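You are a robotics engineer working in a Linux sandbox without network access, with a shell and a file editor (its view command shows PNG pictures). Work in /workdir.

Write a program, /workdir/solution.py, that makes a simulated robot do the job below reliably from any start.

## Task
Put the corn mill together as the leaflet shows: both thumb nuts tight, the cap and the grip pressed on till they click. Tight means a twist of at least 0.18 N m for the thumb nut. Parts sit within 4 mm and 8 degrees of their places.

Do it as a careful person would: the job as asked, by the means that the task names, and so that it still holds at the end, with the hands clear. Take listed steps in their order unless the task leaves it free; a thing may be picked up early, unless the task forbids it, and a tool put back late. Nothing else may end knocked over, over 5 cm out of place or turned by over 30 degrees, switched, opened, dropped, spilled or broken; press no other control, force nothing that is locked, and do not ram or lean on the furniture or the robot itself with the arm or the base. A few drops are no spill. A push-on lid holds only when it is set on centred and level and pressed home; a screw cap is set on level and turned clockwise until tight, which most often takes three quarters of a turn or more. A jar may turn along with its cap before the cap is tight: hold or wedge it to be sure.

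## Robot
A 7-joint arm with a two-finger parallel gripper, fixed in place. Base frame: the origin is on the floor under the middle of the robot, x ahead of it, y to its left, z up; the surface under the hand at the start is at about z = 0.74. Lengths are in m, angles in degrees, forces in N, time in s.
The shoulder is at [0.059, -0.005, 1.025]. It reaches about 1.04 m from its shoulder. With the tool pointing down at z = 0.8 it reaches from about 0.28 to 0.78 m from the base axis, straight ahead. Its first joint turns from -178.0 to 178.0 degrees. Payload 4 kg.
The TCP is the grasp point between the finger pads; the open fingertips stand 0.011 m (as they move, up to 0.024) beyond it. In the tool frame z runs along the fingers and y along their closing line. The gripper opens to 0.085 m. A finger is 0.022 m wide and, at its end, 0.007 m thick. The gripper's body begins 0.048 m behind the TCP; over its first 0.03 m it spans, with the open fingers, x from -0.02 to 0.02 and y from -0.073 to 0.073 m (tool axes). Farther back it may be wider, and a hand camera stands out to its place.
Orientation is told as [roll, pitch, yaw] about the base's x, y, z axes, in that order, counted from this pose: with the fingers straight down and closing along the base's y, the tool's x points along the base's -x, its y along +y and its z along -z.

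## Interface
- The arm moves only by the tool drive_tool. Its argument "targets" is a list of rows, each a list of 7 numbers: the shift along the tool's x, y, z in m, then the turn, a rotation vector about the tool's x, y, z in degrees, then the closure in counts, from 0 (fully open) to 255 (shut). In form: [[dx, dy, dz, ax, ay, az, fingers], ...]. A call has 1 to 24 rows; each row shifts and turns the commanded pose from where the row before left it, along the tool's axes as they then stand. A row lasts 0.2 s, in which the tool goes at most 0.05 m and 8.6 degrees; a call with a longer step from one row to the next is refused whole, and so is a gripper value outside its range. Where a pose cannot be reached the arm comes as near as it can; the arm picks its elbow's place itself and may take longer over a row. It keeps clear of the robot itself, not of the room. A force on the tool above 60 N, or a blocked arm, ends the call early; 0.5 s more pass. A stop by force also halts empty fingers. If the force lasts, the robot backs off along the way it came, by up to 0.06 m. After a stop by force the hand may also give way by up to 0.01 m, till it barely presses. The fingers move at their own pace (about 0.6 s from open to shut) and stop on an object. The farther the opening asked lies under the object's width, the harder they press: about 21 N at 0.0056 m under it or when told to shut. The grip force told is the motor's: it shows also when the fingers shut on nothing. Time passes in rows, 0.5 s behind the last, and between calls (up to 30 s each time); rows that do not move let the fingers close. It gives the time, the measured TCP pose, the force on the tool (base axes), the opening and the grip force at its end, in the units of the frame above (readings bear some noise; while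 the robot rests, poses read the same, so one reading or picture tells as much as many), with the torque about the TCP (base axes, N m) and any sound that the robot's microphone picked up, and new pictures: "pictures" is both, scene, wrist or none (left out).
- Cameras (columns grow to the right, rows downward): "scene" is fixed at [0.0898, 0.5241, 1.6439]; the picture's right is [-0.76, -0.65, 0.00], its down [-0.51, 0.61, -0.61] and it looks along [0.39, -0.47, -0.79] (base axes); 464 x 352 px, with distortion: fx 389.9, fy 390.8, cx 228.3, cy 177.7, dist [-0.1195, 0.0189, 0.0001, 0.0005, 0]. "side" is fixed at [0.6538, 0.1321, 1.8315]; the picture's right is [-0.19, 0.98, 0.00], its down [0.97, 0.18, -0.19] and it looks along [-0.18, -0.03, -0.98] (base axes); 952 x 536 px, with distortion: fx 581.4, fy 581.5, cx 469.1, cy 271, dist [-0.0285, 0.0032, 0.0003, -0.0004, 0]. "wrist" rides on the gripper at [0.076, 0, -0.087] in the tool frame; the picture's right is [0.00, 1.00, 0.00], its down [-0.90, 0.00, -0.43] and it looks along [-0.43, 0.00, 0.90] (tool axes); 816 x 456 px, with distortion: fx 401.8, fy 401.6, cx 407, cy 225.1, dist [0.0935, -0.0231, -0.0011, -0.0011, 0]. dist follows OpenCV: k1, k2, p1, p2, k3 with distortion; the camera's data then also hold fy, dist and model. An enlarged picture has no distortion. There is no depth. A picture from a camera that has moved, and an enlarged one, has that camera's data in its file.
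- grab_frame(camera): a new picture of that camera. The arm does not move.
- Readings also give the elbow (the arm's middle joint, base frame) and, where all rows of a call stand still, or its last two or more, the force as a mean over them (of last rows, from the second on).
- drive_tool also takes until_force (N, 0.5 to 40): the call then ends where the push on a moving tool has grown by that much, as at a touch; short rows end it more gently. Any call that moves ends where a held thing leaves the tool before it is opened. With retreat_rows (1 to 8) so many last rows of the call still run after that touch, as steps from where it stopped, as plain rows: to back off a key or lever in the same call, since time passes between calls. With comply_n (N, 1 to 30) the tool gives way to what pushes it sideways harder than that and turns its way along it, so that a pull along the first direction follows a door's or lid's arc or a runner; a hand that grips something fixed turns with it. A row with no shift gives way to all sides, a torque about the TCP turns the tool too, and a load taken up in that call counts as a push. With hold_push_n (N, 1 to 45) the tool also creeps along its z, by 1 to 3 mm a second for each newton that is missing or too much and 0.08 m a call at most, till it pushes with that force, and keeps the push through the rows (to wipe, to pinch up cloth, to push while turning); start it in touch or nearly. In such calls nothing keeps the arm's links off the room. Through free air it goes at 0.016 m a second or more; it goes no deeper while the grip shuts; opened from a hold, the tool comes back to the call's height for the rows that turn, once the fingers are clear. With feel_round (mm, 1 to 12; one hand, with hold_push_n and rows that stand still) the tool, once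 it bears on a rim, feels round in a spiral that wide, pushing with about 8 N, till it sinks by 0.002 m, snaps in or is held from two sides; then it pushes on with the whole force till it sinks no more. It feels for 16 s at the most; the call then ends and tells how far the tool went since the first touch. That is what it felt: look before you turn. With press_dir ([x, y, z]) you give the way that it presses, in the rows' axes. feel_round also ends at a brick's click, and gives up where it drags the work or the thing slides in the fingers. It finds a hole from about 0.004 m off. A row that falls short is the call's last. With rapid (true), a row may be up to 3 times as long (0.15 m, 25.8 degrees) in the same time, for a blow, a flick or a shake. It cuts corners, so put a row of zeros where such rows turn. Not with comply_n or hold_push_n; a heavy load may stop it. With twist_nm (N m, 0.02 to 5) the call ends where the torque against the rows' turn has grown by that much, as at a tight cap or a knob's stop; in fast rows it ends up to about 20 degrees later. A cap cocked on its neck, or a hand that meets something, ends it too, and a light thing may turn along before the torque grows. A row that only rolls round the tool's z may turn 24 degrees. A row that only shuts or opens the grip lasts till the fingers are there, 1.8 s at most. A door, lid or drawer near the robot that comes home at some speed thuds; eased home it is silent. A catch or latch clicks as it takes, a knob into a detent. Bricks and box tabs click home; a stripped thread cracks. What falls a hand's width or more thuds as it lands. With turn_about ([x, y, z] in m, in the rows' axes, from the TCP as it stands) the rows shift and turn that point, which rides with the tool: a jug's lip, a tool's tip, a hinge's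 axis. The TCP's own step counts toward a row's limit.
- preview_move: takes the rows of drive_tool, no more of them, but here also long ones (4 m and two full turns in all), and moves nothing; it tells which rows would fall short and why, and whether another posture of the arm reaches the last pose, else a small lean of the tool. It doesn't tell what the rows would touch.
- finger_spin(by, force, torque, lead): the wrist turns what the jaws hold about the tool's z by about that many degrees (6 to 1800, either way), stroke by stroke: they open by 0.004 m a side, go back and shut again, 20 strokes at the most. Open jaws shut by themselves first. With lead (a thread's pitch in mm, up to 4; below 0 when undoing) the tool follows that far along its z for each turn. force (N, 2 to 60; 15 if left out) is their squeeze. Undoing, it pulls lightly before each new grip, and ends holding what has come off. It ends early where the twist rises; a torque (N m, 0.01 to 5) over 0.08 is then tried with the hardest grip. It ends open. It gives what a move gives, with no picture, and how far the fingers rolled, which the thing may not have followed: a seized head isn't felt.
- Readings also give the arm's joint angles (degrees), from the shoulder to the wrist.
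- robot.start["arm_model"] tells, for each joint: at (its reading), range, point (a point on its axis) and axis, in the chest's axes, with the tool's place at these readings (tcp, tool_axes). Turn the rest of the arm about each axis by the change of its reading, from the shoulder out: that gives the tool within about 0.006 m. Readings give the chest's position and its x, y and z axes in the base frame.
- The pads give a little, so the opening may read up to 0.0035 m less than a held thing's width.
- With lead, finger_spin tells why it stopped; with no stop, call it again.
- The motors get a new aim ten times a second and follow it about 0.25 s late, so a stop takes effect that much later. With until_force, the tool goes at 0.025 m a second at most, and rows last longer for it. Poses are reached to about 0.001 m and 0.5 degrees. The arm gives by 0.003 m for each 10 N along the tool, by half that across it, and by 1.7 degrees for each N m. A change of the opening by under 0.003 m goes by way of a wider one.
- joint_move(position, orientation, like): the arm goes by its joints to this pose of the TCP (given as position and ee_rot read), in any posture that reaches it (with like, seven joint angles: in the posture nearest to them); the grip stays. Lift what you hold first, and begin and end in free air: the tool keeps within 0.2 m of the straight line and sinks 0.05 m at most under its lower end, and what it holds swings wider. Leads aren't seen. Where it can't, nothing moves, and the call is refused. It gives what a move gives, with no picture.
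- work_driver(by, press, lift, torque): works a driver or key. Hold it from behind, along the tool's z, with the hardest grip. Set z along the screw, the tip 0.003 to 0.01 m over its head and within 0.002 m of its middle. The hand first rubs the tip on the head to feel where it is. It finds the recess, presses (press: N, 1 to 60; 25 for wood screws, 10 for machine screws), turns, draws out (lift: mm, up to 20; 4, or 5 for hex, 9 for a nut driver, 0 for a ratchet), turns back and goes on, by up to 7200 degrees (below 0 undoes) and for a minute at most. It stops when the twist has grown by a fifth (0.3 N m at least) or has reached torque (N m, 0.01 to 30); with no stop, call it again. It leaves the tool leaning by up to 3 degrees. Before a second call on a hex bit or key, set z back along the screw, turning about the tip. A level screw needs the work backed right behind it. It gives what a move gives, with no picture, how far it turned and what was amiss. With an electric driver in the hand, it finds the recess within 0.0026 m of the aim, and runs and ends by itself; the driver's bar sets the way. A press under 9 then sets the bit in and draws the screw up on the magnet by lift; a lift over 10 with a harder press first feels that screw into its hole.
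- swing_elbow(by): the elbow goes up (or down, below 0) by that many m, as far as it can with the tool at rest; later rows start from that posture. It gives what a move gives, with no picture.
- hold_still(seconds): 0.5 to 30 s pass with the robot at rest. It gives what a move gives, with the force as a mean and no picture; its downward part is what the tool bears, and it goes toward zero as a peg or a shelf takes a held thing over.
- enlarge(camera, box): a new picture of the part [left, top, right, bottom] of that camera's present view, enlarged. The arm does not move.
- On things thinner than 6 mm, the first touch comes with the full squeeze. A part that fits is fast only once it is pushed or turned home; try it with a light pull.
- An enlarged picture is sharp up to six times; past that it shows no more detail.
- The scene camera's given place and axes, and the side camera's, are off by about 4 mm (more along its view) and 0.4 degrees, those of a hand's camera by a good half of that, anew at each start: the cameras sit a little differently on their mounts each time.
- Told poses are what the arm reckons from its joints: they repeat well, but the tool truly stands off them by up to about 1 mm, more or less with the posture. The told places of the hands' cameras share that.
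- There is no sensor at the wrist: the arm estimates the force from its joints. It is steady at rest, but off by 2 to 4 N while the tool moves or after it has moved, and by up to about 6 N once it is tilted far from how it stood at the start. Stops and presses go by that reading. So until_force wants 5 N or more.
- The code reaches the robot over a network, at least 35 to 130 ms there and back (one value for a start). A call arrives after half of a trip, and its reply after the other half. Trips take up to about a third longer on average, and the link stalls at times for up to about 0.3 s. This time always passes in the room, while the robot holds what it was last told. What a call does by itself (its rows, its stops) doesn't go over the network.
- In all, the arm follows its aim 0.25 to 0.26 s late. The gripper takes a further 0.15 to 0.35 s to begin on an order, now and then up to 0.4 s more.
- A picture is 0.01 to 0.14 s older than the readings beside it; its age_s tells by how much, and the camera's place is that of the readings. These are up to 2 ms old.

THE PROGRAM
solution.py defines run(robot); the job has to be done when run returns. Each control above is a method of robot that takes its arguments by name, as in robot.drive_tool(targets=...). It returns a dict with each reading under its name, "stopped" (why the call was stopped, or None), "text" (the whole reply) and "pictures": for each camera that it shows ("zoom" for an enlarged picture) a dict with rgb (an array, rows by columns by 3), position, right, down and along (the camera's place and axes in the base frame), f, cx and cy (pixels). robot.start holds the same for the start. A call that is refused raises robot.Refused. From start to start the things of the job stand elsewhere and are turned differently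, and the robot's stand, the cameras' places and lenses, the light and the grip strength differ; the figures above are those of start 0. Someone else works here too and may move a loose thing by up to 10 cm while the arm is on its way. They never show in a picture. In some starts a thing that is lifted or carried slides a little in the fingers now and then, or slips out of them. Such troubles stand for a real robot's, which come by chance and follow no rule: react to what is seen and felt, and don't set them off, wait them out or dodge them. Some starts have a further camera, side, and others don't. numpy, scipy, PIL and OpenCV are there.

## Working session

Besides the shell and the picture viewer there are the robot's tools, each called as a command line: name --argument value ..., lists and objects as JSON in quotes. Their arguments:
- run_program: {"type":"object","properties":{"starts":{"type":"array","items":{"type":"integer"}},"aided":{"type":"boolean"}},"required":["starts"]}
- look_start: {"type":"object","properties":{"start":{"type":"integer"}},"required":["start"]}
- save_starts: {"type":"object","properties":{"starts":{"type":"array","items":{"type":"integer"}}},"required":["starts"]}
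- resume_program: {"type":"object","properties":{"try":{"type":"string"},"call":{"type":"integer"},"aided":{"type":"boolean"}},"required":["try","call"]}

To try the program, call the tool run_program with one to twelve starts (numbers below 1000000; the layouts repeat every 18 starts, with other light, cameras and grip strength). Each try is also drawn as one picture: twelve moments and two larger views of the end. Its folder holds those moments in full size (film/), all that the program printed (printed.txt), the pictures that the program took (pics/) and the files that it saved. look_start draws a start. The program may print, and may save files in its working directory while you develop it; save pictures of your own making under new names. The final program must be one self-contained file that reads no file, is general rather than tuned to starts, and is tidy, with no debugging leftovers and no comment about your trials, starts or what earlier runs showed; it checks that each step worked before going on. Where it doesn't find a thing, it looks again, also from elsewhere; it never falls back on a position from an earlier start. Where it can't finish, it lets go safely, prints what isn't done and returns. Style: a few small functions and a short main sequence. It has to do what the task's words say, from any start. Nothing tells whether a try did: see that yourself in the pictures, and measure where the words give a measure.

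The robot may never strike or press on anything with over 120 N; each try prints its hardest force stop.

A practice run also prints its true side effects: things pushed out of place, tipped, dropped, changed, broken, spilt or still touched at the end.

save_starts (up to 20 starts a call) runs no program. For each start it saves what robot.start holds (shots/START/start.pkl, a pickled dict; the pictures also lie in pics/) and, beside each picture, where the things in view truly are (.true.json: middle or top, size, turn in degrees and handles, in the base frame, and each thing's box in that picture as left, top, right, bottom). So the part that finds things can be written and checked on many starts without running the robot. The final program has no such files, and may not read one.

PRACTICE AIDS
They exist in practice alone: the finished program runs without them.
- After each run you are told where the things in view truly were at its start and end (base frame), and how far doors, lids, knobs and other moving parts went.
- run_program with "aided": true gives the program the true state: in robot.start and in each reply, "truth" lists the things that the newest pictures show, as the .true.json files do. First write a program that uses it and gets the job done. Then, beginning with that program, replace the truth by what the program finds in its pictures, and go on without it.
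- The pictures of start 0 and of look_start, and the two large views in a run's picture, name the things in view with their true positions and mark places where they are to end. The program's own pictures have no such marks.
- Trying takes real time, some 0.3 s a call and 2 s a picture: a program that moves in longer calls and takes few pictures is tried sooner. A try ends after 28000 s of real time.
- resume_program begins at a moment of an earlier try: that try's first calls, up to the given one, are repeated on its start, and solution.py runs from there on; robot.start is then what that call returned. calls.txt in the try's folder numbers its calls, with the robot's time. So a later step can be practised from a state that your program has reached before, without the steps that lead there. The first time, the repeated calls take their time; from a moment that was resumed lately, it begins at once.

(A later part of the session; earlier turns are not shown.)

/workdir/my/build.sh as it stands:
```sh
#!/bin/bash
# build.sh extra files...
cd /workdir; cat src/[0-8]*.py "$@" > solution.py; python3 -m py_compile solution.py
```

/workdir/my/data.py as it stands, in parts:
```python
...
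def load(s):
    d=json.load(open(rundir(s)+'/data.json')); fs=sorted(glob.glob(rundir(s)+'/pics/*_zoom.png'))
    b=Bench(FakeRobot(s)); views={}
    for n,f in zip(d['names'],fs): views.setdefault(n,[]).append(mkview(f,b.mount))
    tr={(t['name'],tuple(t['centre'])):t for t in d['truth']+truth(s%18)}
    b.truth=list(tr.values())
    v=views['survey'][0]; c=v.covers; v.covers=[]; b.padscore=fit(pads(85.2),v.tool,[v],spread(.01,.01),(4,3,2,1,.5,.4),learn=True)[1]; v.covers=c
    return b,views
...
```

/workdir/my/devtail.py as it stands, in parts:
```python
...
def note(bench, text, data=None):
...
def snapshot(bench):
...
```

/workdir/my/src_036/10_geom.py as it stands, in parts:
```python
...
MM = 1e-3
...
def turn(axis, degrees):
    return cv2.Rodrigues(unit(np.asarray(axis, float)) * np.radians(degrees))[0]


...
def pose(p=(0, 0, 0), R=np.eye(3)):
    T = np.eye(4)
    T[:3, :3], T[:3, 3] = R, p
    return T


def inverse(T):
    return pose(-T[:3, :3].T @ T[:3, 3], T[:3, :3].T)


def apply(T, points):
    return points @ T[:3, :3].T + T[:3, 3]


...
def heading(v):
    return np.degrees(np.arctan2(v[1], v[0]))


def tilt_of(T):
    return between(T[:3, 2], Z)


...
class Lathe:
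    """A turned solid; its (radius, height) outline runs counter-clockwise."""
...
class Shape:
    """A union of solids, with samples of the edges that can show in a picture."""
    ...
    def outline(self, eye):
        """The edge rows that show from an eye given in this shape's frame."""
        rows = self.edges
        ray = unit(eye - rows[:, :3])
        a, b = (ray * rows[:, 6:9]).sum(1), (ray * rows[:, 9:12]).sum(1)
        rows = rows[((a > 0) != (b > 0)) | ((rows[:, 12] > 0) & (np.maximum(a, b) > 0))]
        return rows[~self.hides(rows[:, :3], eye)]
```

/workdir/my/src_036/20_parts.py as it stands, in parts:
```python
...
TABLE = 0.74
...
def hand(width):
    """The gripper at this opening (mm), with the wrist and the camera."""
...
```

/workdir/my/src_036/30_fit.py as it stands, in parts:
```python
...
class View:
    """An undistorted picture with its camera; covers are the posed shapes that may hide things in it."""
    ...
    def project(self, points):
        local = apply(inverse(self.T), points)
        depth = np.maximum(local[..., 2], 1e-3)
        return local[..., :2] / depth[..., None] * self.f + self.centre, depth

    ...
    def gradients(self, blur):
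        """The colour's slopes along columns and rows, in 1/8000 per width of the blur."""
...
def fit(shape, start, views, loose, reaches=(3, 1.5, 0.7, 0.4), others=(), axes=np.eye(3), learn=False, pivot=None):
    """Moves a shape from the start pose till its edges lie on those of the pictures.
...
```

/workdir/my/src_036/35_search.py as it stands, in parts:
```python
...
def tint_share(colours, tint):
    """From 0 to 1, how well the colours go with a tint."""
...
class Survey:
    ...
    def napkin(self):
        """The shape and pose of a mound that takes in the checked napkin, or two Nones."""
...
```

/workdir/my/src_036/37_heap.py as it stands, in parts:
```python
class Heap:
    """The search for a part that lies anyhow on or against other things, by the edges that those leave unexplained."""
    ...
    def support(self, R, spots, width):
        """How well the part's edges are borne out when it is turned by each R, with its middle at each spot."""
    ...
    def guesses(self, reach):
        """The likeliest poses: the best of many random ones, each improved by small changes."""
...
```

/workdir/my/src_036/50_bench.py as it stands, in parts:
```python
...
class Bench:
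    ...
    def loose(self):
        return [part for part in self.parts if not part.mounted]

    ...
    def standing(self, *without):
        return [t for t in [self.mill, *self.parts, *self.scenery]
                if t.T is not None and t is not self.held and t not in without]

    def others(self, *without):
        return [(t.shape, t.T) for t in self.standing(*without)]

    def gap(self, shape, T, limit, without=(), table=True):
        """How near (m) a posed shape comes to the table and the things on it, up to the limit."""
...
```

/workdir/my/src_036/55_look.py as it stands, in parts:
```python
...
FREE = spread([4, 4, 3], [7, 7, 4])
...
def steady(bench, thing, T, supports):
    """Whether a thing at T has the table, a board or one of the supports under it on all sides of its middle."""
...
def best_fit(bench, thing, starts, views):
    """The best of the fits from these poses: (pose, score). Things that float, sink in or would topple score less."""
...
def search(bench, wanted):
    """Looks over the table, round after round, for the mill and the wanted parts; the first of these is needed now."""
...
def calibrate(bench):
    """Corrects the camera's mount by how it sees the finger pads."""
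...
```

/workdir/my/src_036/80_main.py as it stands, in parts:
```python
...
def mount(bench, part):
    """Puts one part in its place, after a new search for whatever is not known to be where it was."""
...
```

```bash
cd /workdir; sed -n 1,140p src/70_steps.py
```

```text
# ---------------------------------------------------------------- the steps of the leaflet

# The room that is kept free in front of the mill, and all round it.
DRAWER_WAY = Shape([Box(-35, 35, -200, -75, 12.5, 90), Box(-60, 60, -180, -75, 15, 90),
                    Box(-85, 85, -215, -75, 58, 200)])
YARD = Shape([Box(-125, 125, -115, 115, 0, 170)])
# The drawer is let go 40 mm out, after a run of 68 mm. It is held with its end dipping: as it can turn between the
# fingers, that end then rests on the sill and clears the top of the opening.
DIPPED, DRAWER_RUN = pose(np.array([0, -70, 21.3]) * MM, turn(X, -4.5)) @ pose(np.array([0, 30, -20]) * MM), 0.068
SAG = pose(R=turn(Y, 2.3))  # The crank has play on the spindle, so its end hangs down.


def drawer_way(bench, T):
    """The room that the drawer and the hand still need in front of the mill at T."""
    return [] if bench.parts[0].mounted else [(DRAWER_WAY, T)]


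def upright(T, point, yaw):
    """The pose of the tool pointing down at a point (mm) of the frame T."""
    return T @ pose(np.array(point) * MM, turn(Z, yaw) @ DOWN)


def blocking(things, zones, margin):
    return [t for t in things if t.T is not None and in_the_way(t.shape, t.T, zones, margin)]


def hemmed_in(bench):
    """The parts that the hand would hardly get at once the mill has grown."""
    bench.tower.T = bench.mill.T
    found = [p for p in bench.loose() if p.home[2, 3] > 0.1 and p.score
             and np.linalg.norm(p.middle - bench.mill.middle) < 0.26 and not bench.plan(p, p.alike(p.T), bound=6)]
    bench.tower.T = None
    return found


def workable(bench, T, strain):
    """Whether the hand reaches all places of the mill at T with this little strain, and the drawer has its way."""
    tops = [[bench.arm.strain(upright(T, (x, 0, z), yaw)) for yaw in range(0, 360, 45)]
            for x, z in ((-POST, 215), (POST, 215), (CRANK_ARM, 260))]
    front = [[max(bench.arm.strain(upright(T, (0, y, 60), yaw)) for y in (-165, -96)) for yaw in (90, -90)]]
    return all(min(strains) < strain for strains in tops + front * len(drawer_way(bench, T))) \
        and not blocking([bench.leaflet, bench.napkin], drawer_way(bench, T), (0.8 - strain) * 0.03 + 0.002)


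def tow_track(bench):
    """The poses along the shortest straight and free way to a handy place for the mill; none if it needs none."""
    start, parts = bench.mill.T, bench.standing(*bench.scenery)
    if workable(bench, start, 0.75):
        return []
    inward, tracks = heading(bench.arm.shoulder - start[:3, 3]), []
    for side in sorted(range(-75, 76, 5), key=abs):
        track = []
        for length in np.arange(0.01, 0.17, 0.01):
            track.append(shifted(start, turn(Z, inward + side) @ X * length))
            if bench.gap(BODY, track[-1], 0.01, parts, False) < min(0.008, 0.1 * length):
                break
            if workable(bench, track[-1], 0.4):
                tracks.append(track)
                break
    return min(tracks, key=len, default=[])


def tow(bench, shift):
    """Takes the mill by its seat and draws it along; the fingers close along the way as nearly as the posts allow."""
    arm, mill = bench.arm, bench.mill
    tools = [T for yaw in range(0, 360, 10) for T in [upright(mill.T, (0, 0, 83.5 + fingertip(72)), yaw)]
             if all(bench.gap(hand(85), backed(T, up), 4 * MM) >= 4 * MM for up in (0, 0.03))]
    if not tools:
        raise Trouble("the hand finds no room at the mill's seat")
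    way = unit(shift)
    T = min(tools, key=lambda T: bench.pose_cost(T) + bench.pose_cost(shifted(T, shift)) + 4 * abs(T[:3, 0] @ way))
    bench.travel(bench.raised(backed(T, 0.1), 0), OPEN)
    mill.score = None
    if not arm.feel(T, 8, 5 * MM):
        arm.fingers(0)
        if 68 < arm.width < 75:
            arm.feel(shifted(T, shift + 3 * MM * way), 35, 4 * MM)
            note(bench, f" towed {((arm.pose - T)[:3, 3] / MM).round(1)} of {(shift / MM).round(1)} {arm.reading['force']} w {arm.width:.1f}")
            bench.shift_mill(shifted(mill.T, (arm.pose[:3, 3] - T[:3, 3]) * [1, 1, 0]))
        arm.fingers(OPEN)
    arm.move(bench.raised(backed(arm.aim, 0.11), 0), 0.02)
    inspect_mill(bench)


def make_room(bench):
    """Brings the mill within reach, and clears the drawer's way and the narrow places round the mill."""
    for _ in range(12):
        track = tow_track(bench)
        swept, yard = [(BODY, T) for T in track], [(YARD, T) for T in track[-1:]]
        way = drawer_way(bench, (track or [bench.mill.T])[-1])
        parts = blocking(bench.loose(), swept, 0.012) + blocking(bench.loose()[1:], way, 0.003)
        parts += [p for p in blocking(bench.loose(), yard, MM) if not blocking([p], [(YARD, bench.mill.T)], MM)]
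        note(bench, f"room: tow {len(track)} blocking {[p.name for p in parts]}")
        if parts := parts or (not track and hemmed_in(bench)):
            set_aside(bench, parts[0], swept + yard + way)
        elif track:
            tow(bench, track[-1][:3, 3] - bench.mill.T[:3, 3])
        else:
            return
    raise Trouble("the drawer's way stays blocked")


def home_of(bench, part):
    """Where a part belongs; the cap and the grip go by the crank, which sags."""
    crank = bench.parts[7]
    if part.name == "cap":
        return pose(crank.T[:3, 3] + (part.home - crank.home)[:3, 3], bench.mill.T[:3, :3])
    return (crank.T @ inverse(crank.home) if part.name == "grip" else bench.mill.T) @ part.home


def in_place(bench, part):
    """Whether a part is found in its place, or so far in it that only turning or pushing it home is left."""
    off = inverse(home_of(bench, part)) @ part.T
    x, y, z = off[:3, 3] / MM
    if part.name == "drawer":
        return abs(x) < 5 and -70 < y < 4 and abs(z) < 8 and angle_of(off) < 9
    over = {"nut": 8, "cap": 6, "grip": 12}.get(part.name, 3)
    return np.hypot(x, y) < 3 and -3.5 < z < over and tilt_of(off) < 6


def confirm(bench, part, home):
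    """Checks by a picture that a part sits in its place, and counts it as mounted only then."""
    points, others = apply(home, part.shape.hull), bench.others(part)
    T, matched = fit(part.shape, home, [bench.picture(points, 0.02)], spread([1.5, 1.5, 0.3], [0.3, 0.3, 2]),
                     (2, 1, 0.5, 0.3), others)
    note(bench, f" confirm {matched:.2f} {((inverse(home) @ T)[:3, 3] / MM).round(1)} {angle_of(inverse(home) @ T):.1f}")
    if matched < 0.6 * part.score or np.linalg.norm(T[:3, 3] - home[:3, 3]) > 2.5 * MM:
        views = two_looks(bench, part, home, 0.27)
        starts = [shifted(home, height * MM * Z) for height in (0, 5, 10, 17, 25)]
        T, matched = max((fit(part.shape, T, views, FREE, (4, 2, 1, 0.5), others) for T in starts), key=lambda c: c[1])
        note(bench, f" again {matched:.2f} {((inverse(home) @ T)[:3, 3] / MM).round(1)} {angle_of(inverse(home) @ T):.1f}")
        if matched < 0.5 * part.score:
            forget(part)
            raise Trouble(f"the {part.name} does not show in its place")
    part.T, part.mounted = T, np.linalg.norm(T[:3, 3] - home[:3, 3]) < 3.5 * MM and angle_of(inverse(home) @ T) < 6
    if not part.mounted:
        raise Trouble(f"the {part.name} is not quite in its place")


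def thread_bar(bench, goal, dodge):
```

save_starts --starts '[244]'

```text
shots/244: start.pkl, pics/000_scene.true.json, pics/000_wrist.true.json, pics/000_side.true.json
```

```bash
cd /workdir; cat my/truth.py; cat my/dev.py; cat my/insp.py | head -40; cat > /tmp/t.py <<'EOF'


_Bench = Bench
def Bench(robot):
    s = pickle.load(open('/workdir/shots/244/start.pkl', 'rb'))
    robot.start = {**s, **robot.start, 'pictures': s['pictures'], 'arm_model': s['arm_model'], 'chest position': s['chest position']}
    b = _Bench(robot)
    b.mill.T = pose([0.443, -0.083, TABLE], turn(Z, 172))
    for p in b.parts[:2]:
        p.T, p.mounted, p.score = b.mill.T @ p.home, True, 0.6
    return b


def run(robot):
    bench = Bench(robot)
    calibrate(bench)
    try:
        search(bench, [bench.parts[2], *bench.loose()])
    except Trouble as t:
        note(bench, f"TROUBLE {t}")
    pickle.dump(snapshot(bench), open("state2.pkl", "wb"))
EOF
my/build.sh my/devtail.py /tmp/t.py; python3 - <<'EOF'
import json
d=json.load(open('/workdir/shots/244/pics/000_side.true.json'))
print(json.dumps(d)[:1500])
EOF
```

```text
import json,glob,pickle
def truth(s):
    out={}
    for cam in ['side','scene','wrist']:
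        try: d=json.load(open(f'/workdir/shots/{s}/pics/000_{cam}.true.json'))
        except FileNotFoundError: continue
        for t in d['things']:
            key=(t['name'],tuple(t['centre']))
            out[key]=t
    return list(out.values())
if __name__=='__main__':
    names={}
    for s in range(18):
        for t in truth(s): names.setdefault(t['name'],[]).append((s,t))
    for n,l in names.items():
        print(n,l[0][1].get('size'))
        if n=='checked napkin': continue
        print('  '+'; '.join(f"{s}:{t['centre'][0]:.2f},{t['centre'][1]:.2f},{t['centre'][2]:.3f} y{t['yaw']:.0f}"+(f" T{t['tilt']}" if t['tilt'] else '') for s,t in l))
    for s in range(18):
        d=pickle.load(open(f'/workdir/shots/{s}/start.pkl','rb'))
        print(s,d['position'],d['ee_rot'],d['joint angles'],d['chest position'],d['arm_model']['point'][1],list(d['pictures']),d['pictures']['scene']['rgb'].shape,d['pictures']['wrist']['rgb'].shape,d['pictures']['wrist']['f'])
import sys,glob,json,os,time,pickle
for f in sorted(glob.glob('/workdir/src/[0-8]*.py')):
    exec(compile(open(f).read(),f,'exec'))
sys.path.insert(0,'/workdir/my')
from mont import mont
def loadpic(path):
    path=path.replace('.png','').replace('.json','')
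    d=json.load(open(path+'.json')); d['rgb']=cv2.imread(path+'.png')[:,:,::-1].copy()
    return d
import sys; a=sys.argv[1:]; sys.argv=sys.argv[:1]
exec(open('/workdir/my/dry.py').read().split('for s in map(int,args)')[0])
if a[0]=='x':
    exec(open('/workdir/my/offl.py').read().split("if __name__")[0])
    from zt import pics
    for spec in a[1:]:
        run,idx,t0,t1,x,y,z=spec.split(','); b=bench_of(run,int(idx)); p=b.parts[int(idx)]
        vs=[view_of(b,run,os.path.basename(f).split('_')[0],85) for t,f in pics(run) if float(t0)<=t<=float(t1)][-2:]
        p.T=None
        T,sc=best_fit(b,p,[pose([float(x),float(y),float(z)],turn(Z,k)@turn(Y,-11)) for k in range(0,360,10)],vs)
        two_looks=lambda *a: vs
        for k in range(4):
            p.T=p.resting(swing(T[:3,2],Z)@T[:3,:3],apply(T,p.shape.middle),TABLE); p.score=None; t0=time.process_time(); inspect(b,p); print(time.process_time()-t0)
else:
  for s in map(int,a):
    b=exact(s); _,views=load(s); out=f'{s%18}'; t0=time.process_time()
    for p in b.parts:
        vs=[v for v in views.get(p.name,[]) if v.shows(p.middle[None])[0] and np.linalg.norm(v.project(p.middle)[0]-v.centre)<200]
        for v in vs: v.mount=b.mount
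        T=p.T; m=p.middle; p.T=None
        R=min(p.rests,key=lambda R:between(R[2],T[2,:3])); rough=p.resting(swing(T[:3,:3]@R[2],Z)@T[:3,:3],m,levels_near(b,m)[0])
        F,sc=best_fit(b,p,guesses(b,p,rough,m+[.002,.002,0]),vs); p.T=T
        e=np.linalg.norm(apply(F,p.shape.middle)-m)/MM
        out+=f" {p.name[:3]} {sc:.2f}"+(f'(t{tilt_of(T):.0f})' if tilt_of(T)>3 else '')+(f' !e{e:.1f}' if e>1.5 else '')+(f' !t{tilt_of(F):.0f}' if abs(tilt_of(F)-tilt_of(T))>3 else '')+('' if steady(b,p,F,[]) else ' !unsteady')
    print(out,f'{time.process_time()-t0:.0f}s',flush=True)
{"time_s": 0.0, "things": [{"name": "mill body", "centre": [0.443, -0.083, 0.825], "size": [0.17, 0.15, 0.171], "yaw": 172.0, "tilt": 0, "foot_top_z": [0.74, 0.911], "box": [426, 252, 523, 372]}, {"name": "meal drawer", "centre": [0.712, 0.024, 0.768], "size": [0.056, 0.122, 0.04], "yaw": 25.0, "tilt": 9, "foot_top_z": [0.737, 0.798], "box": [382, 146, 450, 199]}, {"name": "burr ring", "centre": [0.451, 0.15, 0.753], "size": [0.056, 0.056, 0.026], "yaw": -94.0, "tilt": 0, "foot_top_z": [0.74, 0.766], "box": [324, 293, 359, 328]}, {"name": "burr spindle", "centre": [0.528, 0.224, 0.815], "size": [0.035, 0.035, 0.126], "yaw": -54.0, "tilt": 0, "foot_top_z": [0.752, 0.878], "box": [282, 246, 314, 278]}, {"name": "copper hopper", "centre": [0.705, 0.28, 0.778], "size": [0.102, 0.102, 0.052], "yaw": 20.0, "tilt": 0, "foot_top_z": [0.752, 0.804], "box": [246, 139, 304, 194]}, {"name": "bridge bar", "centre": [0.616, -0.371, 0.757], "size": [0.164, 0.024, 0.01], "yaw": 54.0, "tilt": 0, "foot_top_z": [0.752, 0.762], "box": [593, 195, 676, 256]}, {"name": "mill crank", "centre": [0.609, -0.075, 0.755], "size": [0.119, 0.024, 0.03], "yaw": -82.0, "tilt": 0, "foot_top_z": [0.74, 0.77], "box": [438, 219, 504, 239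]}, {"name": "thumb nut", "centre": [0.747, -0.375, 0.75], "size": [0.028, 0.028, 0.015], "yaw": -23.0, "tilt": 31, "foot_top_z": [0.735, 0.765], "box": [623, 153, 639, 166]}, {"name": "thumb nut", "centre": [0.753, -0.301, 0.75], "size": [0.028, 0.028, 0.015], "yaw": -96.0, "til
```

resume_program --try "037_start244" --call 222

```text
start 244: the program ran to its end; ended at 818 s after 172 calls; force stops 0; side effects: none; picture: runs/039_start244/film.png
truly, at the start (base frame, m): mill body middle [0.443, -0.083, 0.825], turned 172.0 degrees; meal drawer middle [0.712, 0.024, 0.768], turned 25.0 degrees; burr ring middle [0.451, 0.15, 0.753], turned -94.0 degrees; burr spindle middle [0.528, 0.224, 0.815], turned -54.0 degrees; copper hopper middle [0.705, 0.28, 0.778], turned 20.0 degrees; bridge bar middle [0.616, -0.371, 0.757], turned 54.0 degrees; mill crank middle [0.609, -0.075, 0.755], turned -82.0 degrees; thumb nut middle [0.747, -0.375, 0.75], turned -23.0 degrees; thumb nut middle [0.753, -0.301, 0.75], turned -96.0 degrees; spindle cap middle [0.536, -0.469, 0.761], turned -111.0 degrees; crank grip middle [0.451, -0.44, 0.754], turned 89.0 degrees
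truly, at the end (base frame, m): mill body middle [0.443, -0.083, 0.825], turned 172.0 degrees; meal drawer middle [0.445, -0.059, 0.774], turned 172.0 degrees; burr ring middle [0.442, -0.083, 0.835], turned -113.0 degrees; burr spindle middle [0.523, 0.001, 0.797], turned -4.0 degrees; copper hopper middle [0.705, 0.28, 0.778], turned 20.0 degrees; bridge bar middle [0.616, -0.371, 0.757], turned 54.0 degrees; mill crank middle [0.609, -0.075, 0.755], turned -82.0 degrees; thumb nut middle [0.747, -0.375, 0.75], turned -23.0 degrees; thumb nut middle [0.753, -0.301, 0.75], turned -96.0 degrees; spindle cap middle [0.536, -0.469, 0.761], turned -111.0 degrees; crank grip middle [0.451, -0.44, 0.754], turned 89.0 degrees; crank board middle [0.612, -0.365, 0.746], turned -95.0 degrees
[618] TWISTED in travel True [39.7, 9.6, 69.2, 95.6, -6.2, 82.7, -119.7] [-0. -1. -0.];
```

```bash
cd /workdir; cp my/final_036.py solution.py; cat runs/039_start244/log.txt; ls runs/039_start244; nproc
```

```text
[497] mill 0.61 at [ 0.4428 -0.0836  0.7395] 172.5 [0, np.float64(-0.31)]
[503] inspect grip: grip 0.38 at [0.514 0.053 0.749] tilt 70
[514] inspect crank: crank 0.71 at [ 0.602 -0.029  0.74 ] tilt 0
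[521] inspect bar: bar 0.90 at [ 0.616 -0.371  0.752] tilt 0
[528] inspect nut: nut 0.88 at [ 0.749 -0.301  0.742] tilt 30
[535] inspect nut: nut 0.90 at [ 0.743 -0.375  0.743] tilt 30
[545] inspect cap: cap 0.86 at [ 0.536 -0.469  0.752] tilt 0
[551] inspect spindle: spindle 0.33 at [ 0.469 -0.436  0.759] tilt 97
[563] inspect hopper: hopper 0.89 at [0.705 0.28  0.752] tilt 0
[576] inspect spindle: spindle 0.30 at [ 0.49  -0.223  0.759] tilt 95
[594] inspect grip: grip 0.72 at [ 0.472 -0.441  0.752] tilt 84
[618] TWISTED in travel True [39.7, 9.6, 69.2, 95.6, -6.2, 82.7, -119.7] [-0. -1. -0.]
[637] rummage spindle 0.15 at [  3.  -1. 103.] tilt 2
[684] inspect spindle: spindle 0.28 at [0.492 0.051 0.759] tilt 97
[708] inspect spindle: spindle 0.28 at [0.491 0.318 0.759] tilt 97
[738] rummage spindle 0.10 at [-2.  1.  1.] tilt 0
[818] rummage spindle 0.12 at [-2.  1.  1.] tilt 0
[818] TROUBLE the spindle is not to be found
calls.txt
film
film.png
heap637.pkl
heap738.pkl
heap818.pkl
log.txt
pics
printed.txt
solution.py
state2.pkl
2
```

```bash
cd /workdir; cat > my/heapo.py <<'EOF'
exec(open('/workdir/my/offl.py').read().split("if __name__")[0])
def load_heap(path):
    s,idx,middle,vs=pickle.load(open(path,'rb'))
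    robot=types.SimpleNamespace(start={**s['start'],'pictures':{'wrist':{**s['lens'],'rgb':np.zeros(s['lens']['rgb'],np.uint8)}}})
    b=Bench(robot)
    for t,(T,sc,m) in zip([b.mill,*b.parts,*b.scenery],s['things']): t.T,t.score,t.mounted=T,sc,m
    b.mount.T,b.mount.stiff=s['mount']
    if s['napkin'] is not None: b.napkin.shape=Shape([Lathe(s['napkin'])])
    b.footing=s['footing']
    views=[]
    for rgb,told,f,c,tool,w in vs:
        v=View(dict(rgb=rgb,f=f,cx=c[0],cy=c[1],position=told[:3,3],right=told[:3,0],down=told[:3,1],along=told[:3,2]),b.mount)
        v.tool=tool; v.covers=[(hand(round(w)),tool)]; views.append(v)
    return b,b.parts[idx],middle,views
def draw(views,items,out='/workdir/my/m.png',centre=None,half=110,zoom=3):
    ims=[]
    for v in views:
        im=cv2.resize(v.rgb[:,:,::-1],None,fx=zoom,fy=zoom,interpolation=cv2.INTER_CUBIC)
        for shape,T,col in items:
            for p in v.project(apply(T,shape.outline(apply(inverse(T),v.T[:3,3]))[:,:3]))[0]:
                cv2.circle(im,tuple(np.clip((p+.5)*zoom,-9,9999).astype(int).tolist()),1,col,-1)
        if centre is not None:
            c=(v.project(centre)[0]*zoom).astype(int); im=np.pad(im,((half*zoom,)*2,(half*zoom,)*2,(0,0)))[c[1]:c[1]+2*half*zoom,c[0]:c[0]+2*half*zoom]
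        ims.append(im)
    cv2.imwrite(out,np.vstack([np.hstack(ims[i:i+2]) for i in range(0,len(ims),2)]))
EOF
cat > /tmp/a.py <<'EOF'
exec(open('/workdir/my/heapo.py').read())
b,p,middle,views=load_heap('runs/039_start244/heap637.pkl')
true=np.array([0.523,0.001,0.797])
print([ (t.name, None if t.T is None else t.T[:3,3].round(3)) for t in b.scenery])
# true pose by brute force
best=[]
for az in range(0,360,15):
  for el in (40,55):
    R=turn(Z,az)@turn(Y,el); T=pose(true-R@p.shape.middle,R)
    if T[1,3]>0.02: best.append(fit(p.shape,T,views,FREE,(4,2,1,.5),b.others(p,*b.boards)))
T,sc=max(best,key=lambda c:c[1]); print(sc,T[:3,3],tilt_of(T),heading(T[:3,2]),b.gap(p.shape,T,0.02), steady(b,p,T,b.standing(p,*b.boards)))
np.save('/tmp/T244.npy',T)
print(best_fit(b,p,[T],views)[1])
t=time.process_time(); H=Heap(p,middle,views,b.others(p)); G=H.guesses(0.15); print(time.process_time()-t)
for w in (5,3,1.5): print(w,H.support(T[None,:3,:3],apply(T,p.shape.middle)[None],w*MM))
for g in G: print(apply(g,p.shape.middle).round(3),round(tilt_of(g)),H.support(g[None,:3,:3],apply(g,p.shape.middle)[None],1.5*MM))
draw(views,[(p.shape,T,(0,255,0))],centre=true,half=90)
EOF
python3 /tmp/a.py
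```

```text
[('leaflet', array([ 0.787, -0.076,  0.739])), ('napkin', array([ 0.67 , -0.589,  0.74 ])), ('tower', None), ('board', array([ 0.612, -0.366,  0.739])), ('board', array([0.621, 0.177, 0.739]))]
0.5637930707821959 [0.5155339  0.04452339 0.75081932] 43.723333486534855 -79.67437149479909 -0.0012737437872412105 True
0.5656796545729988
11.349566866
5 [8.63791927]
3 [-16.63276223]
1.5 [-35.99574181]
[0.507 0.048 0.803] 5 [-16.41793012]
[0.508 0.047 0.791] 5 [-16.91690293]
[0.508 0.046 0.797] 5 [-18.84663844]
[0.508 0.045 0.789] 6 [-20.19019005]
[0.507 0.046 0.797] 4 [-19.99438949]
[0.511 0.047 0.78 ] 7 [-20.24522614]
[0.505 0.045 0.793] 4 [-21.91404974]
[0.505 0.045 0.798] 4 [-19.94532128]
[0.506 0.046 0.793] 2 [-22.1592505]
[0.502 0.046 0.82 ] 4 [-22.16854815]
[0.511 0.047 0.786] 6 [-19.98224963]
[0.505 0.049 0.81 ] 7 [-22.5908754]
```

View /workdir/my/m.png

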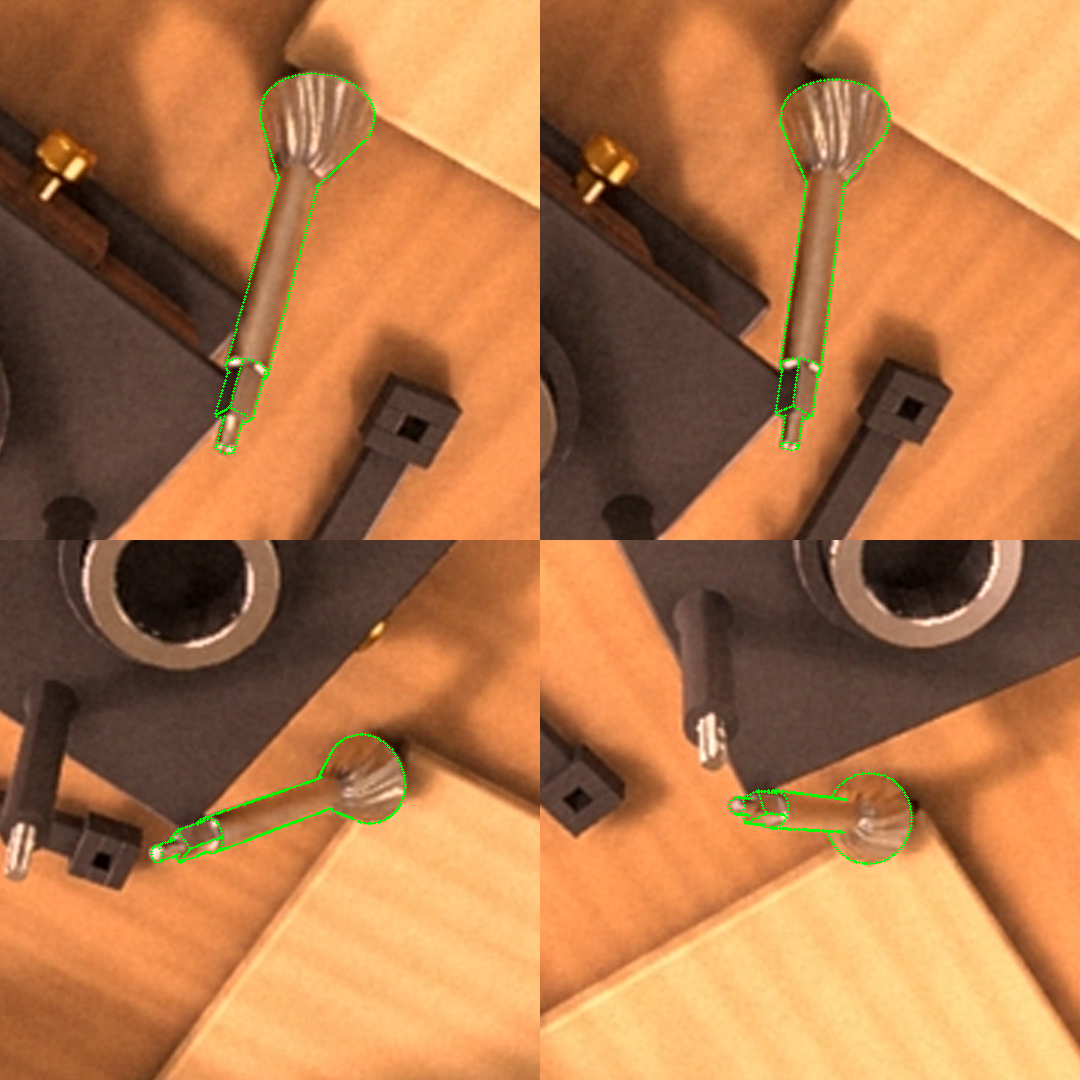

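```bash
cd /workdir; grep -n "def tint_share" -B14 -A16 src/35_search.py; ls runs/*/heap*.pkl | wc -l; grep -H rummage runs/0[23]*/log.txt | cut -c6-110 | head -90
```

```text
1-# ---------------------------------------------------------------- searching the table
2-
3-# For each tint, the ranges of its redness and its yellowness.
4-TINTS = {"wood": (-0.13, 0.07, 0.15, 0.55), "grey": (-0.07, 0.13, -0.3, 0.21), "brass": (-0.9, -0.09, 0.5, 2.5),
5-         "copper": (0.06, 0.6, 0.48, 1.5), "red": (0.3, 1.5, -0.3, 0.42), "brown": (0.07, 0.3, 0.18, 0.6)}
6-
7-
8:def tint_share(colours, tint):
9-    """From 0 to 1, how well the colours go with a tint."""
10-    red, green, blue = np.moveaxis(np.log(colours.astype(np.float32) + 8), -1, 0)
11-    yellowness = green - blue
12-    redness, (r0, r1, y0, y1) = red - green - 0.6 * yellowness, TINTS[tint]
13-    inside = np.minimum(np.minimum(redness - r0, r1 - redness), np.minimum(yellowness - y0, y1 - yellowness) / 2)
14-    return np.clip(inside / 0.05 + 0.5, 0, 1)
15-
16-
17-def cover_mask(view, covers):
18-    """The pixels that the posed shapes take up."""
19-    mask = np.zeros(view.rgb.shape[:2], np.uint8)
20-    for shape, T in covers:
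21-        for solid in shape.solids:
22-            pixels, depth = view.project(apply(T, solid_hull(solid)))
23-            if (depth > 0.02).sum() > 2:
24-                cv2.fillConvexPoly(mask, cv2.convexHull(pixels[depth > 0.02].astype(np.int32)), 1)
72
022_start86/log.txt:[369] rummage ring 0.71 at [ 0.  0. 82.] tilt 1
025_start109/log.txt:[433] rummage hopper 0.65 at [  2. -20. 144.] tilt 104
025_start125/log.txt:[354] rummage ring 0.90 at [-1. -0. 81.] tilt 0
026_start109/log.txt:[1421] rummage cap 0.41 at [ 17.  -6. 208.] tilt 72
026_start113/log.txt:[353] rummage spindle 0.19 at [ 0. -5. -0.] tilt 0
026_start113/log.txt:[416] rummage spindle 0.17 at [-1. -5. -0.] tilt 0
026_start113/log.txt:[493] rummage spindle 0.23 at [ 1. -6. -0.] tilt 0
026_start113/log.txt:[1152] rummage nut 0.09 at [ 68.   5. 163.] tilt 9
026_start113/log.txt:[1210] rummage nut 0.17 at [ 65.   3. 151.] tilt 15
026_start113/log.txt:[1277] rummage nut 0.15 at [ 66.   2. 151.] tilt 12
026_start113/log.txt:[1328] rummage nut 0.17 at [ 68.  -1. 167.] tilt 18
026_start113/log.txt:[1385] rummage nut 0.21 at [ 64.   3. 151.] tilt 22
026_start113/log.txt:[1448] rummage nut 0.29 at [ 67.  -1. 148.] tilt 5
026_start115/log.txt:[458] rummage spindle 0.21 at [ -0.  -2. 104.] tilt 1
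026_start115/log.txt:[551] rummage spindle 0.46 at [-27. -54.  82.] tilt 0
026_start115/log.txt:[853] rummage nut 0.65 at [-68.  -0. 168.] tilt 3
026_start115/log.txt:[1222] rummage nut 0.75 at [ 55. -16.  80.] tilt 17
026_start120/log.txt:[319] rummage spindle 0.54 at [ -9.   3. 113.] tilt 89
026_start125/log.txt:[724] rummage nut 0.68 at [-60. -41.  82.] tilt 5
026_start125/log.txt:[1191] rummage nut 0.70 at [ 55.  -5. 163.] tilt 17
027_start130/log.txt:[365] rummage spindle 0.32 at [ -2.   1. 107.] tilt 4
027_start130/log.txt:[407] rummage spindle 0.26 at [ -1.  -1. 104.] tilt 5
027_start130/log.txt:[522] rummage spindle 0.49 at [ -2.   1. 107.] tilt 4
027_start130/log.txt:[565] rummage spindle 0.26 at [ -1.  -1. 103.] tilt 5
027_start130/log.txt:[740] rummage spindle 0.18 at [ -1.  -1. 105.] tilt 2
027_start130/log.txt:[826] rummage spindle 0.19 at [ -1.  -0. 105.] tilt 1
027_start140/log.txt:[750] rummage hopper 0.63 at [  9. 143.  27.] tilt 56
028_start150/log.txt:[1259] rummage grip 0.21 at [100.  -0. 208.] tilt 8
028_start150/log.txt:[1289] rummage grip 0.21 at [ 33.  22. 137.] tilt 39
028_start150/log.txt:[1352] rummage grip 0.24 at [ 99.  -1. 209.] tilt 8
028_start150/log.txt:[1380] rummage grip 0.19 at [ 16.   7. 140.] tilt 23
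028_start150/log.txt:[1450] rummage grip 0.21 at [100.  -0. 209.] tilt 8
028_start150/log.txt:[1477] rummage grip 0.28 at [ 32.  17. 130.] tilt 37
028_start150/log.txt:[1535] rummage grip 0.21 at [100.  -1. 209.] tilt 9
028_start150/log.txt:[1563] rummage grip 0.25 at [ 31.  27. 130.] tilt 34
028_start150/log.txt:[1628] rummage grip 0.24 at [100.  -0. 209.] tilt 8
028_start150/log.txt:[1656] rummage grip 0.20 at [ 94.  -1. 190.] tilt 7
028_start150/log.txt:[1723] rummage grip 0.21 at [104.  -4. 198.] tilt 13
028_start150/log.txt:[1754] rummage grip 0.24 at [ 28.  29. 130.] tilt 41
028_start150/log.txt:[1813] rummage grip 0.23 at [ 99.  -0. 209.] tilt 8
028_start150/log.txt:[1842] rummage grip 0.24 at [ 27.  31. 135.] tilt 62
028_start150/log.txt:[1904] rummage grip 0.22 at [100.   0. 208.] tilt 7
028_start150/log.txt:[1934] rummage grip 0.25 at [ 29.  19. 132.] tilt 31
028_start150/log.txt:[2005] rummage grip 0.22 at [100.   0. 209.] tilt 8
028_start150/log.txt:[2033] rummage grip 0.23 at [ 26.  24. 142.] tilt 43
028_start150/log.txt:[2095] rummage grip 0.20 at [103.   0. 191.] tilt 3
028_start150/log.txt:[2123] rummage grip 0.27 at [ 34.  20. 135.] tilt 41
028_start150/log.txt:[2192] rummage grip 0.20 at [100.  -1. 209.] tilt 8
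028_start150/log.txt:[2234] rummage grip 0.24 at [  5. -36. 138.] tilt 46
028_start150/log.txt:[2308] rummage grip 0.21 at [103.  -0. 190.] tilt 2
028_start150/log.txt:[2336] rummage grip 0.27 at [  7. -37. 137.] tilt 51
028_start150/log.txt:[2399] rummage grip 0.22 at [100.  -1. 209.] tilt 9
028_start150/log.txt:[2430] rummage grip 0.22 at [ 34.  21. 130.] tilt 40
028_start150/log.txt:[2492] rummage grip 0.18 at [104.  -3. 197.] tilt 5
028_start150/log.txt:[2520] rummage grip 0.18 at [ 94.  -0. 191.] tilt 10
028_start150/log.txt:[2584] rummage grip 0.21 at [ 99.  -1. 209.] tilt 9
028_start150/log.txt:[2615] rummage grip 0.21 at [ 34.  25. 130.] tilt 38
028_start150/log.txt:[2674] rummage grip 0.23 at [ 99.   1. 209.] tilt 6
028_start150/log.txt:[2704] rummage grip 0.24 at [ 31.  26. 140.] tilt 40
028_start150/log.txt:[2774] rummage grip 0.24 at [100.   0. 209.] tilt 7
028_start150/log.txt:[2800] rummage grip 0.23 at [ 30.  24. 144.] tilt 39
028_start150/log.txt:[2866] rummage grip 0.23 at [100.  -0. 209.] tilt 8
028_start150/log.txt:[2892] rummage grip 0.26 at [ 34.  19. 135.] tilt 43
028_start150/log.txt:[2950] rummage grip 0.20 at [100.   0. 209.] tilt 7
028_start150/log.txt:[2975] rummage grip 0.24 at [ 28.  30. 139.] tilt 55
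028_start150/log.txt:[3041] rummage grip 0.19 at [104.  -1. 191.] tilt 5
028_start150/log.txt:[3067] rummage grip 0.26 at [ 21.  35. 131.] tilt 47
028_start150/log.txt:[3130] rummage grip 0.23 at [100.  -1. 209.] tilt 9
028_start150/log.txt:[3158] rummage grip 0.28 at [ 32.  26. 133.] tilt 36
039_start244/log.txt:[637] rummage spindle 0.15 at [  3.  -1. 103.] tilt 2
039_start244/log.txt:[738] rummage spindle 0.10 at [-2.  1.  1.] tilt 0
039_start244/log.txt:[818] rummage spindle 0.12 at [-2.  1.  1.] tilt 0
```

```bash
cd /workdir; cat > /tmp/a.py <<'EOF'
exec(open('/workdir/my/heapo.py').read())
b,p,middle,views=load_heap('runs/039_start244/heap637.pkl')
T=np.load('/tmp/T244.npy'); true=apply(T,p.shape.middle)
ims=[]
for v in views:
    gx, gy = v.gradients(0.8)
    row=[]
    for lo,hi in ((250,500),):
        e=(cv2.Canny(gx, gy, lo, hi, L2gradient=True) > 0)
        t=cv2.dilate(tint_share(v.rgb, p.tint), np.ones((5, 5))) > 0.5
        im=v.rgb[:,:,::-1].copy()//2; im[e]=(0,0,255); im[e&t]=(0,255,0)
        c=v.project(true)[0].astype(int); h=90
        row.append(cv2.resize(np.pad(im,((h,h),(h,h),(0,0)))[c[1]:c[1]+2*h,c[0]:c[0]+2*h],None,fx=2.5,fy=2.5,interpolation=cv2.INTER_NEAREST))
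    ims+=row
cv2.imwrite('my/m.png',np.hstack(ims))
EOF
python3 /tmp/a.py
```

```text
(no output)
```

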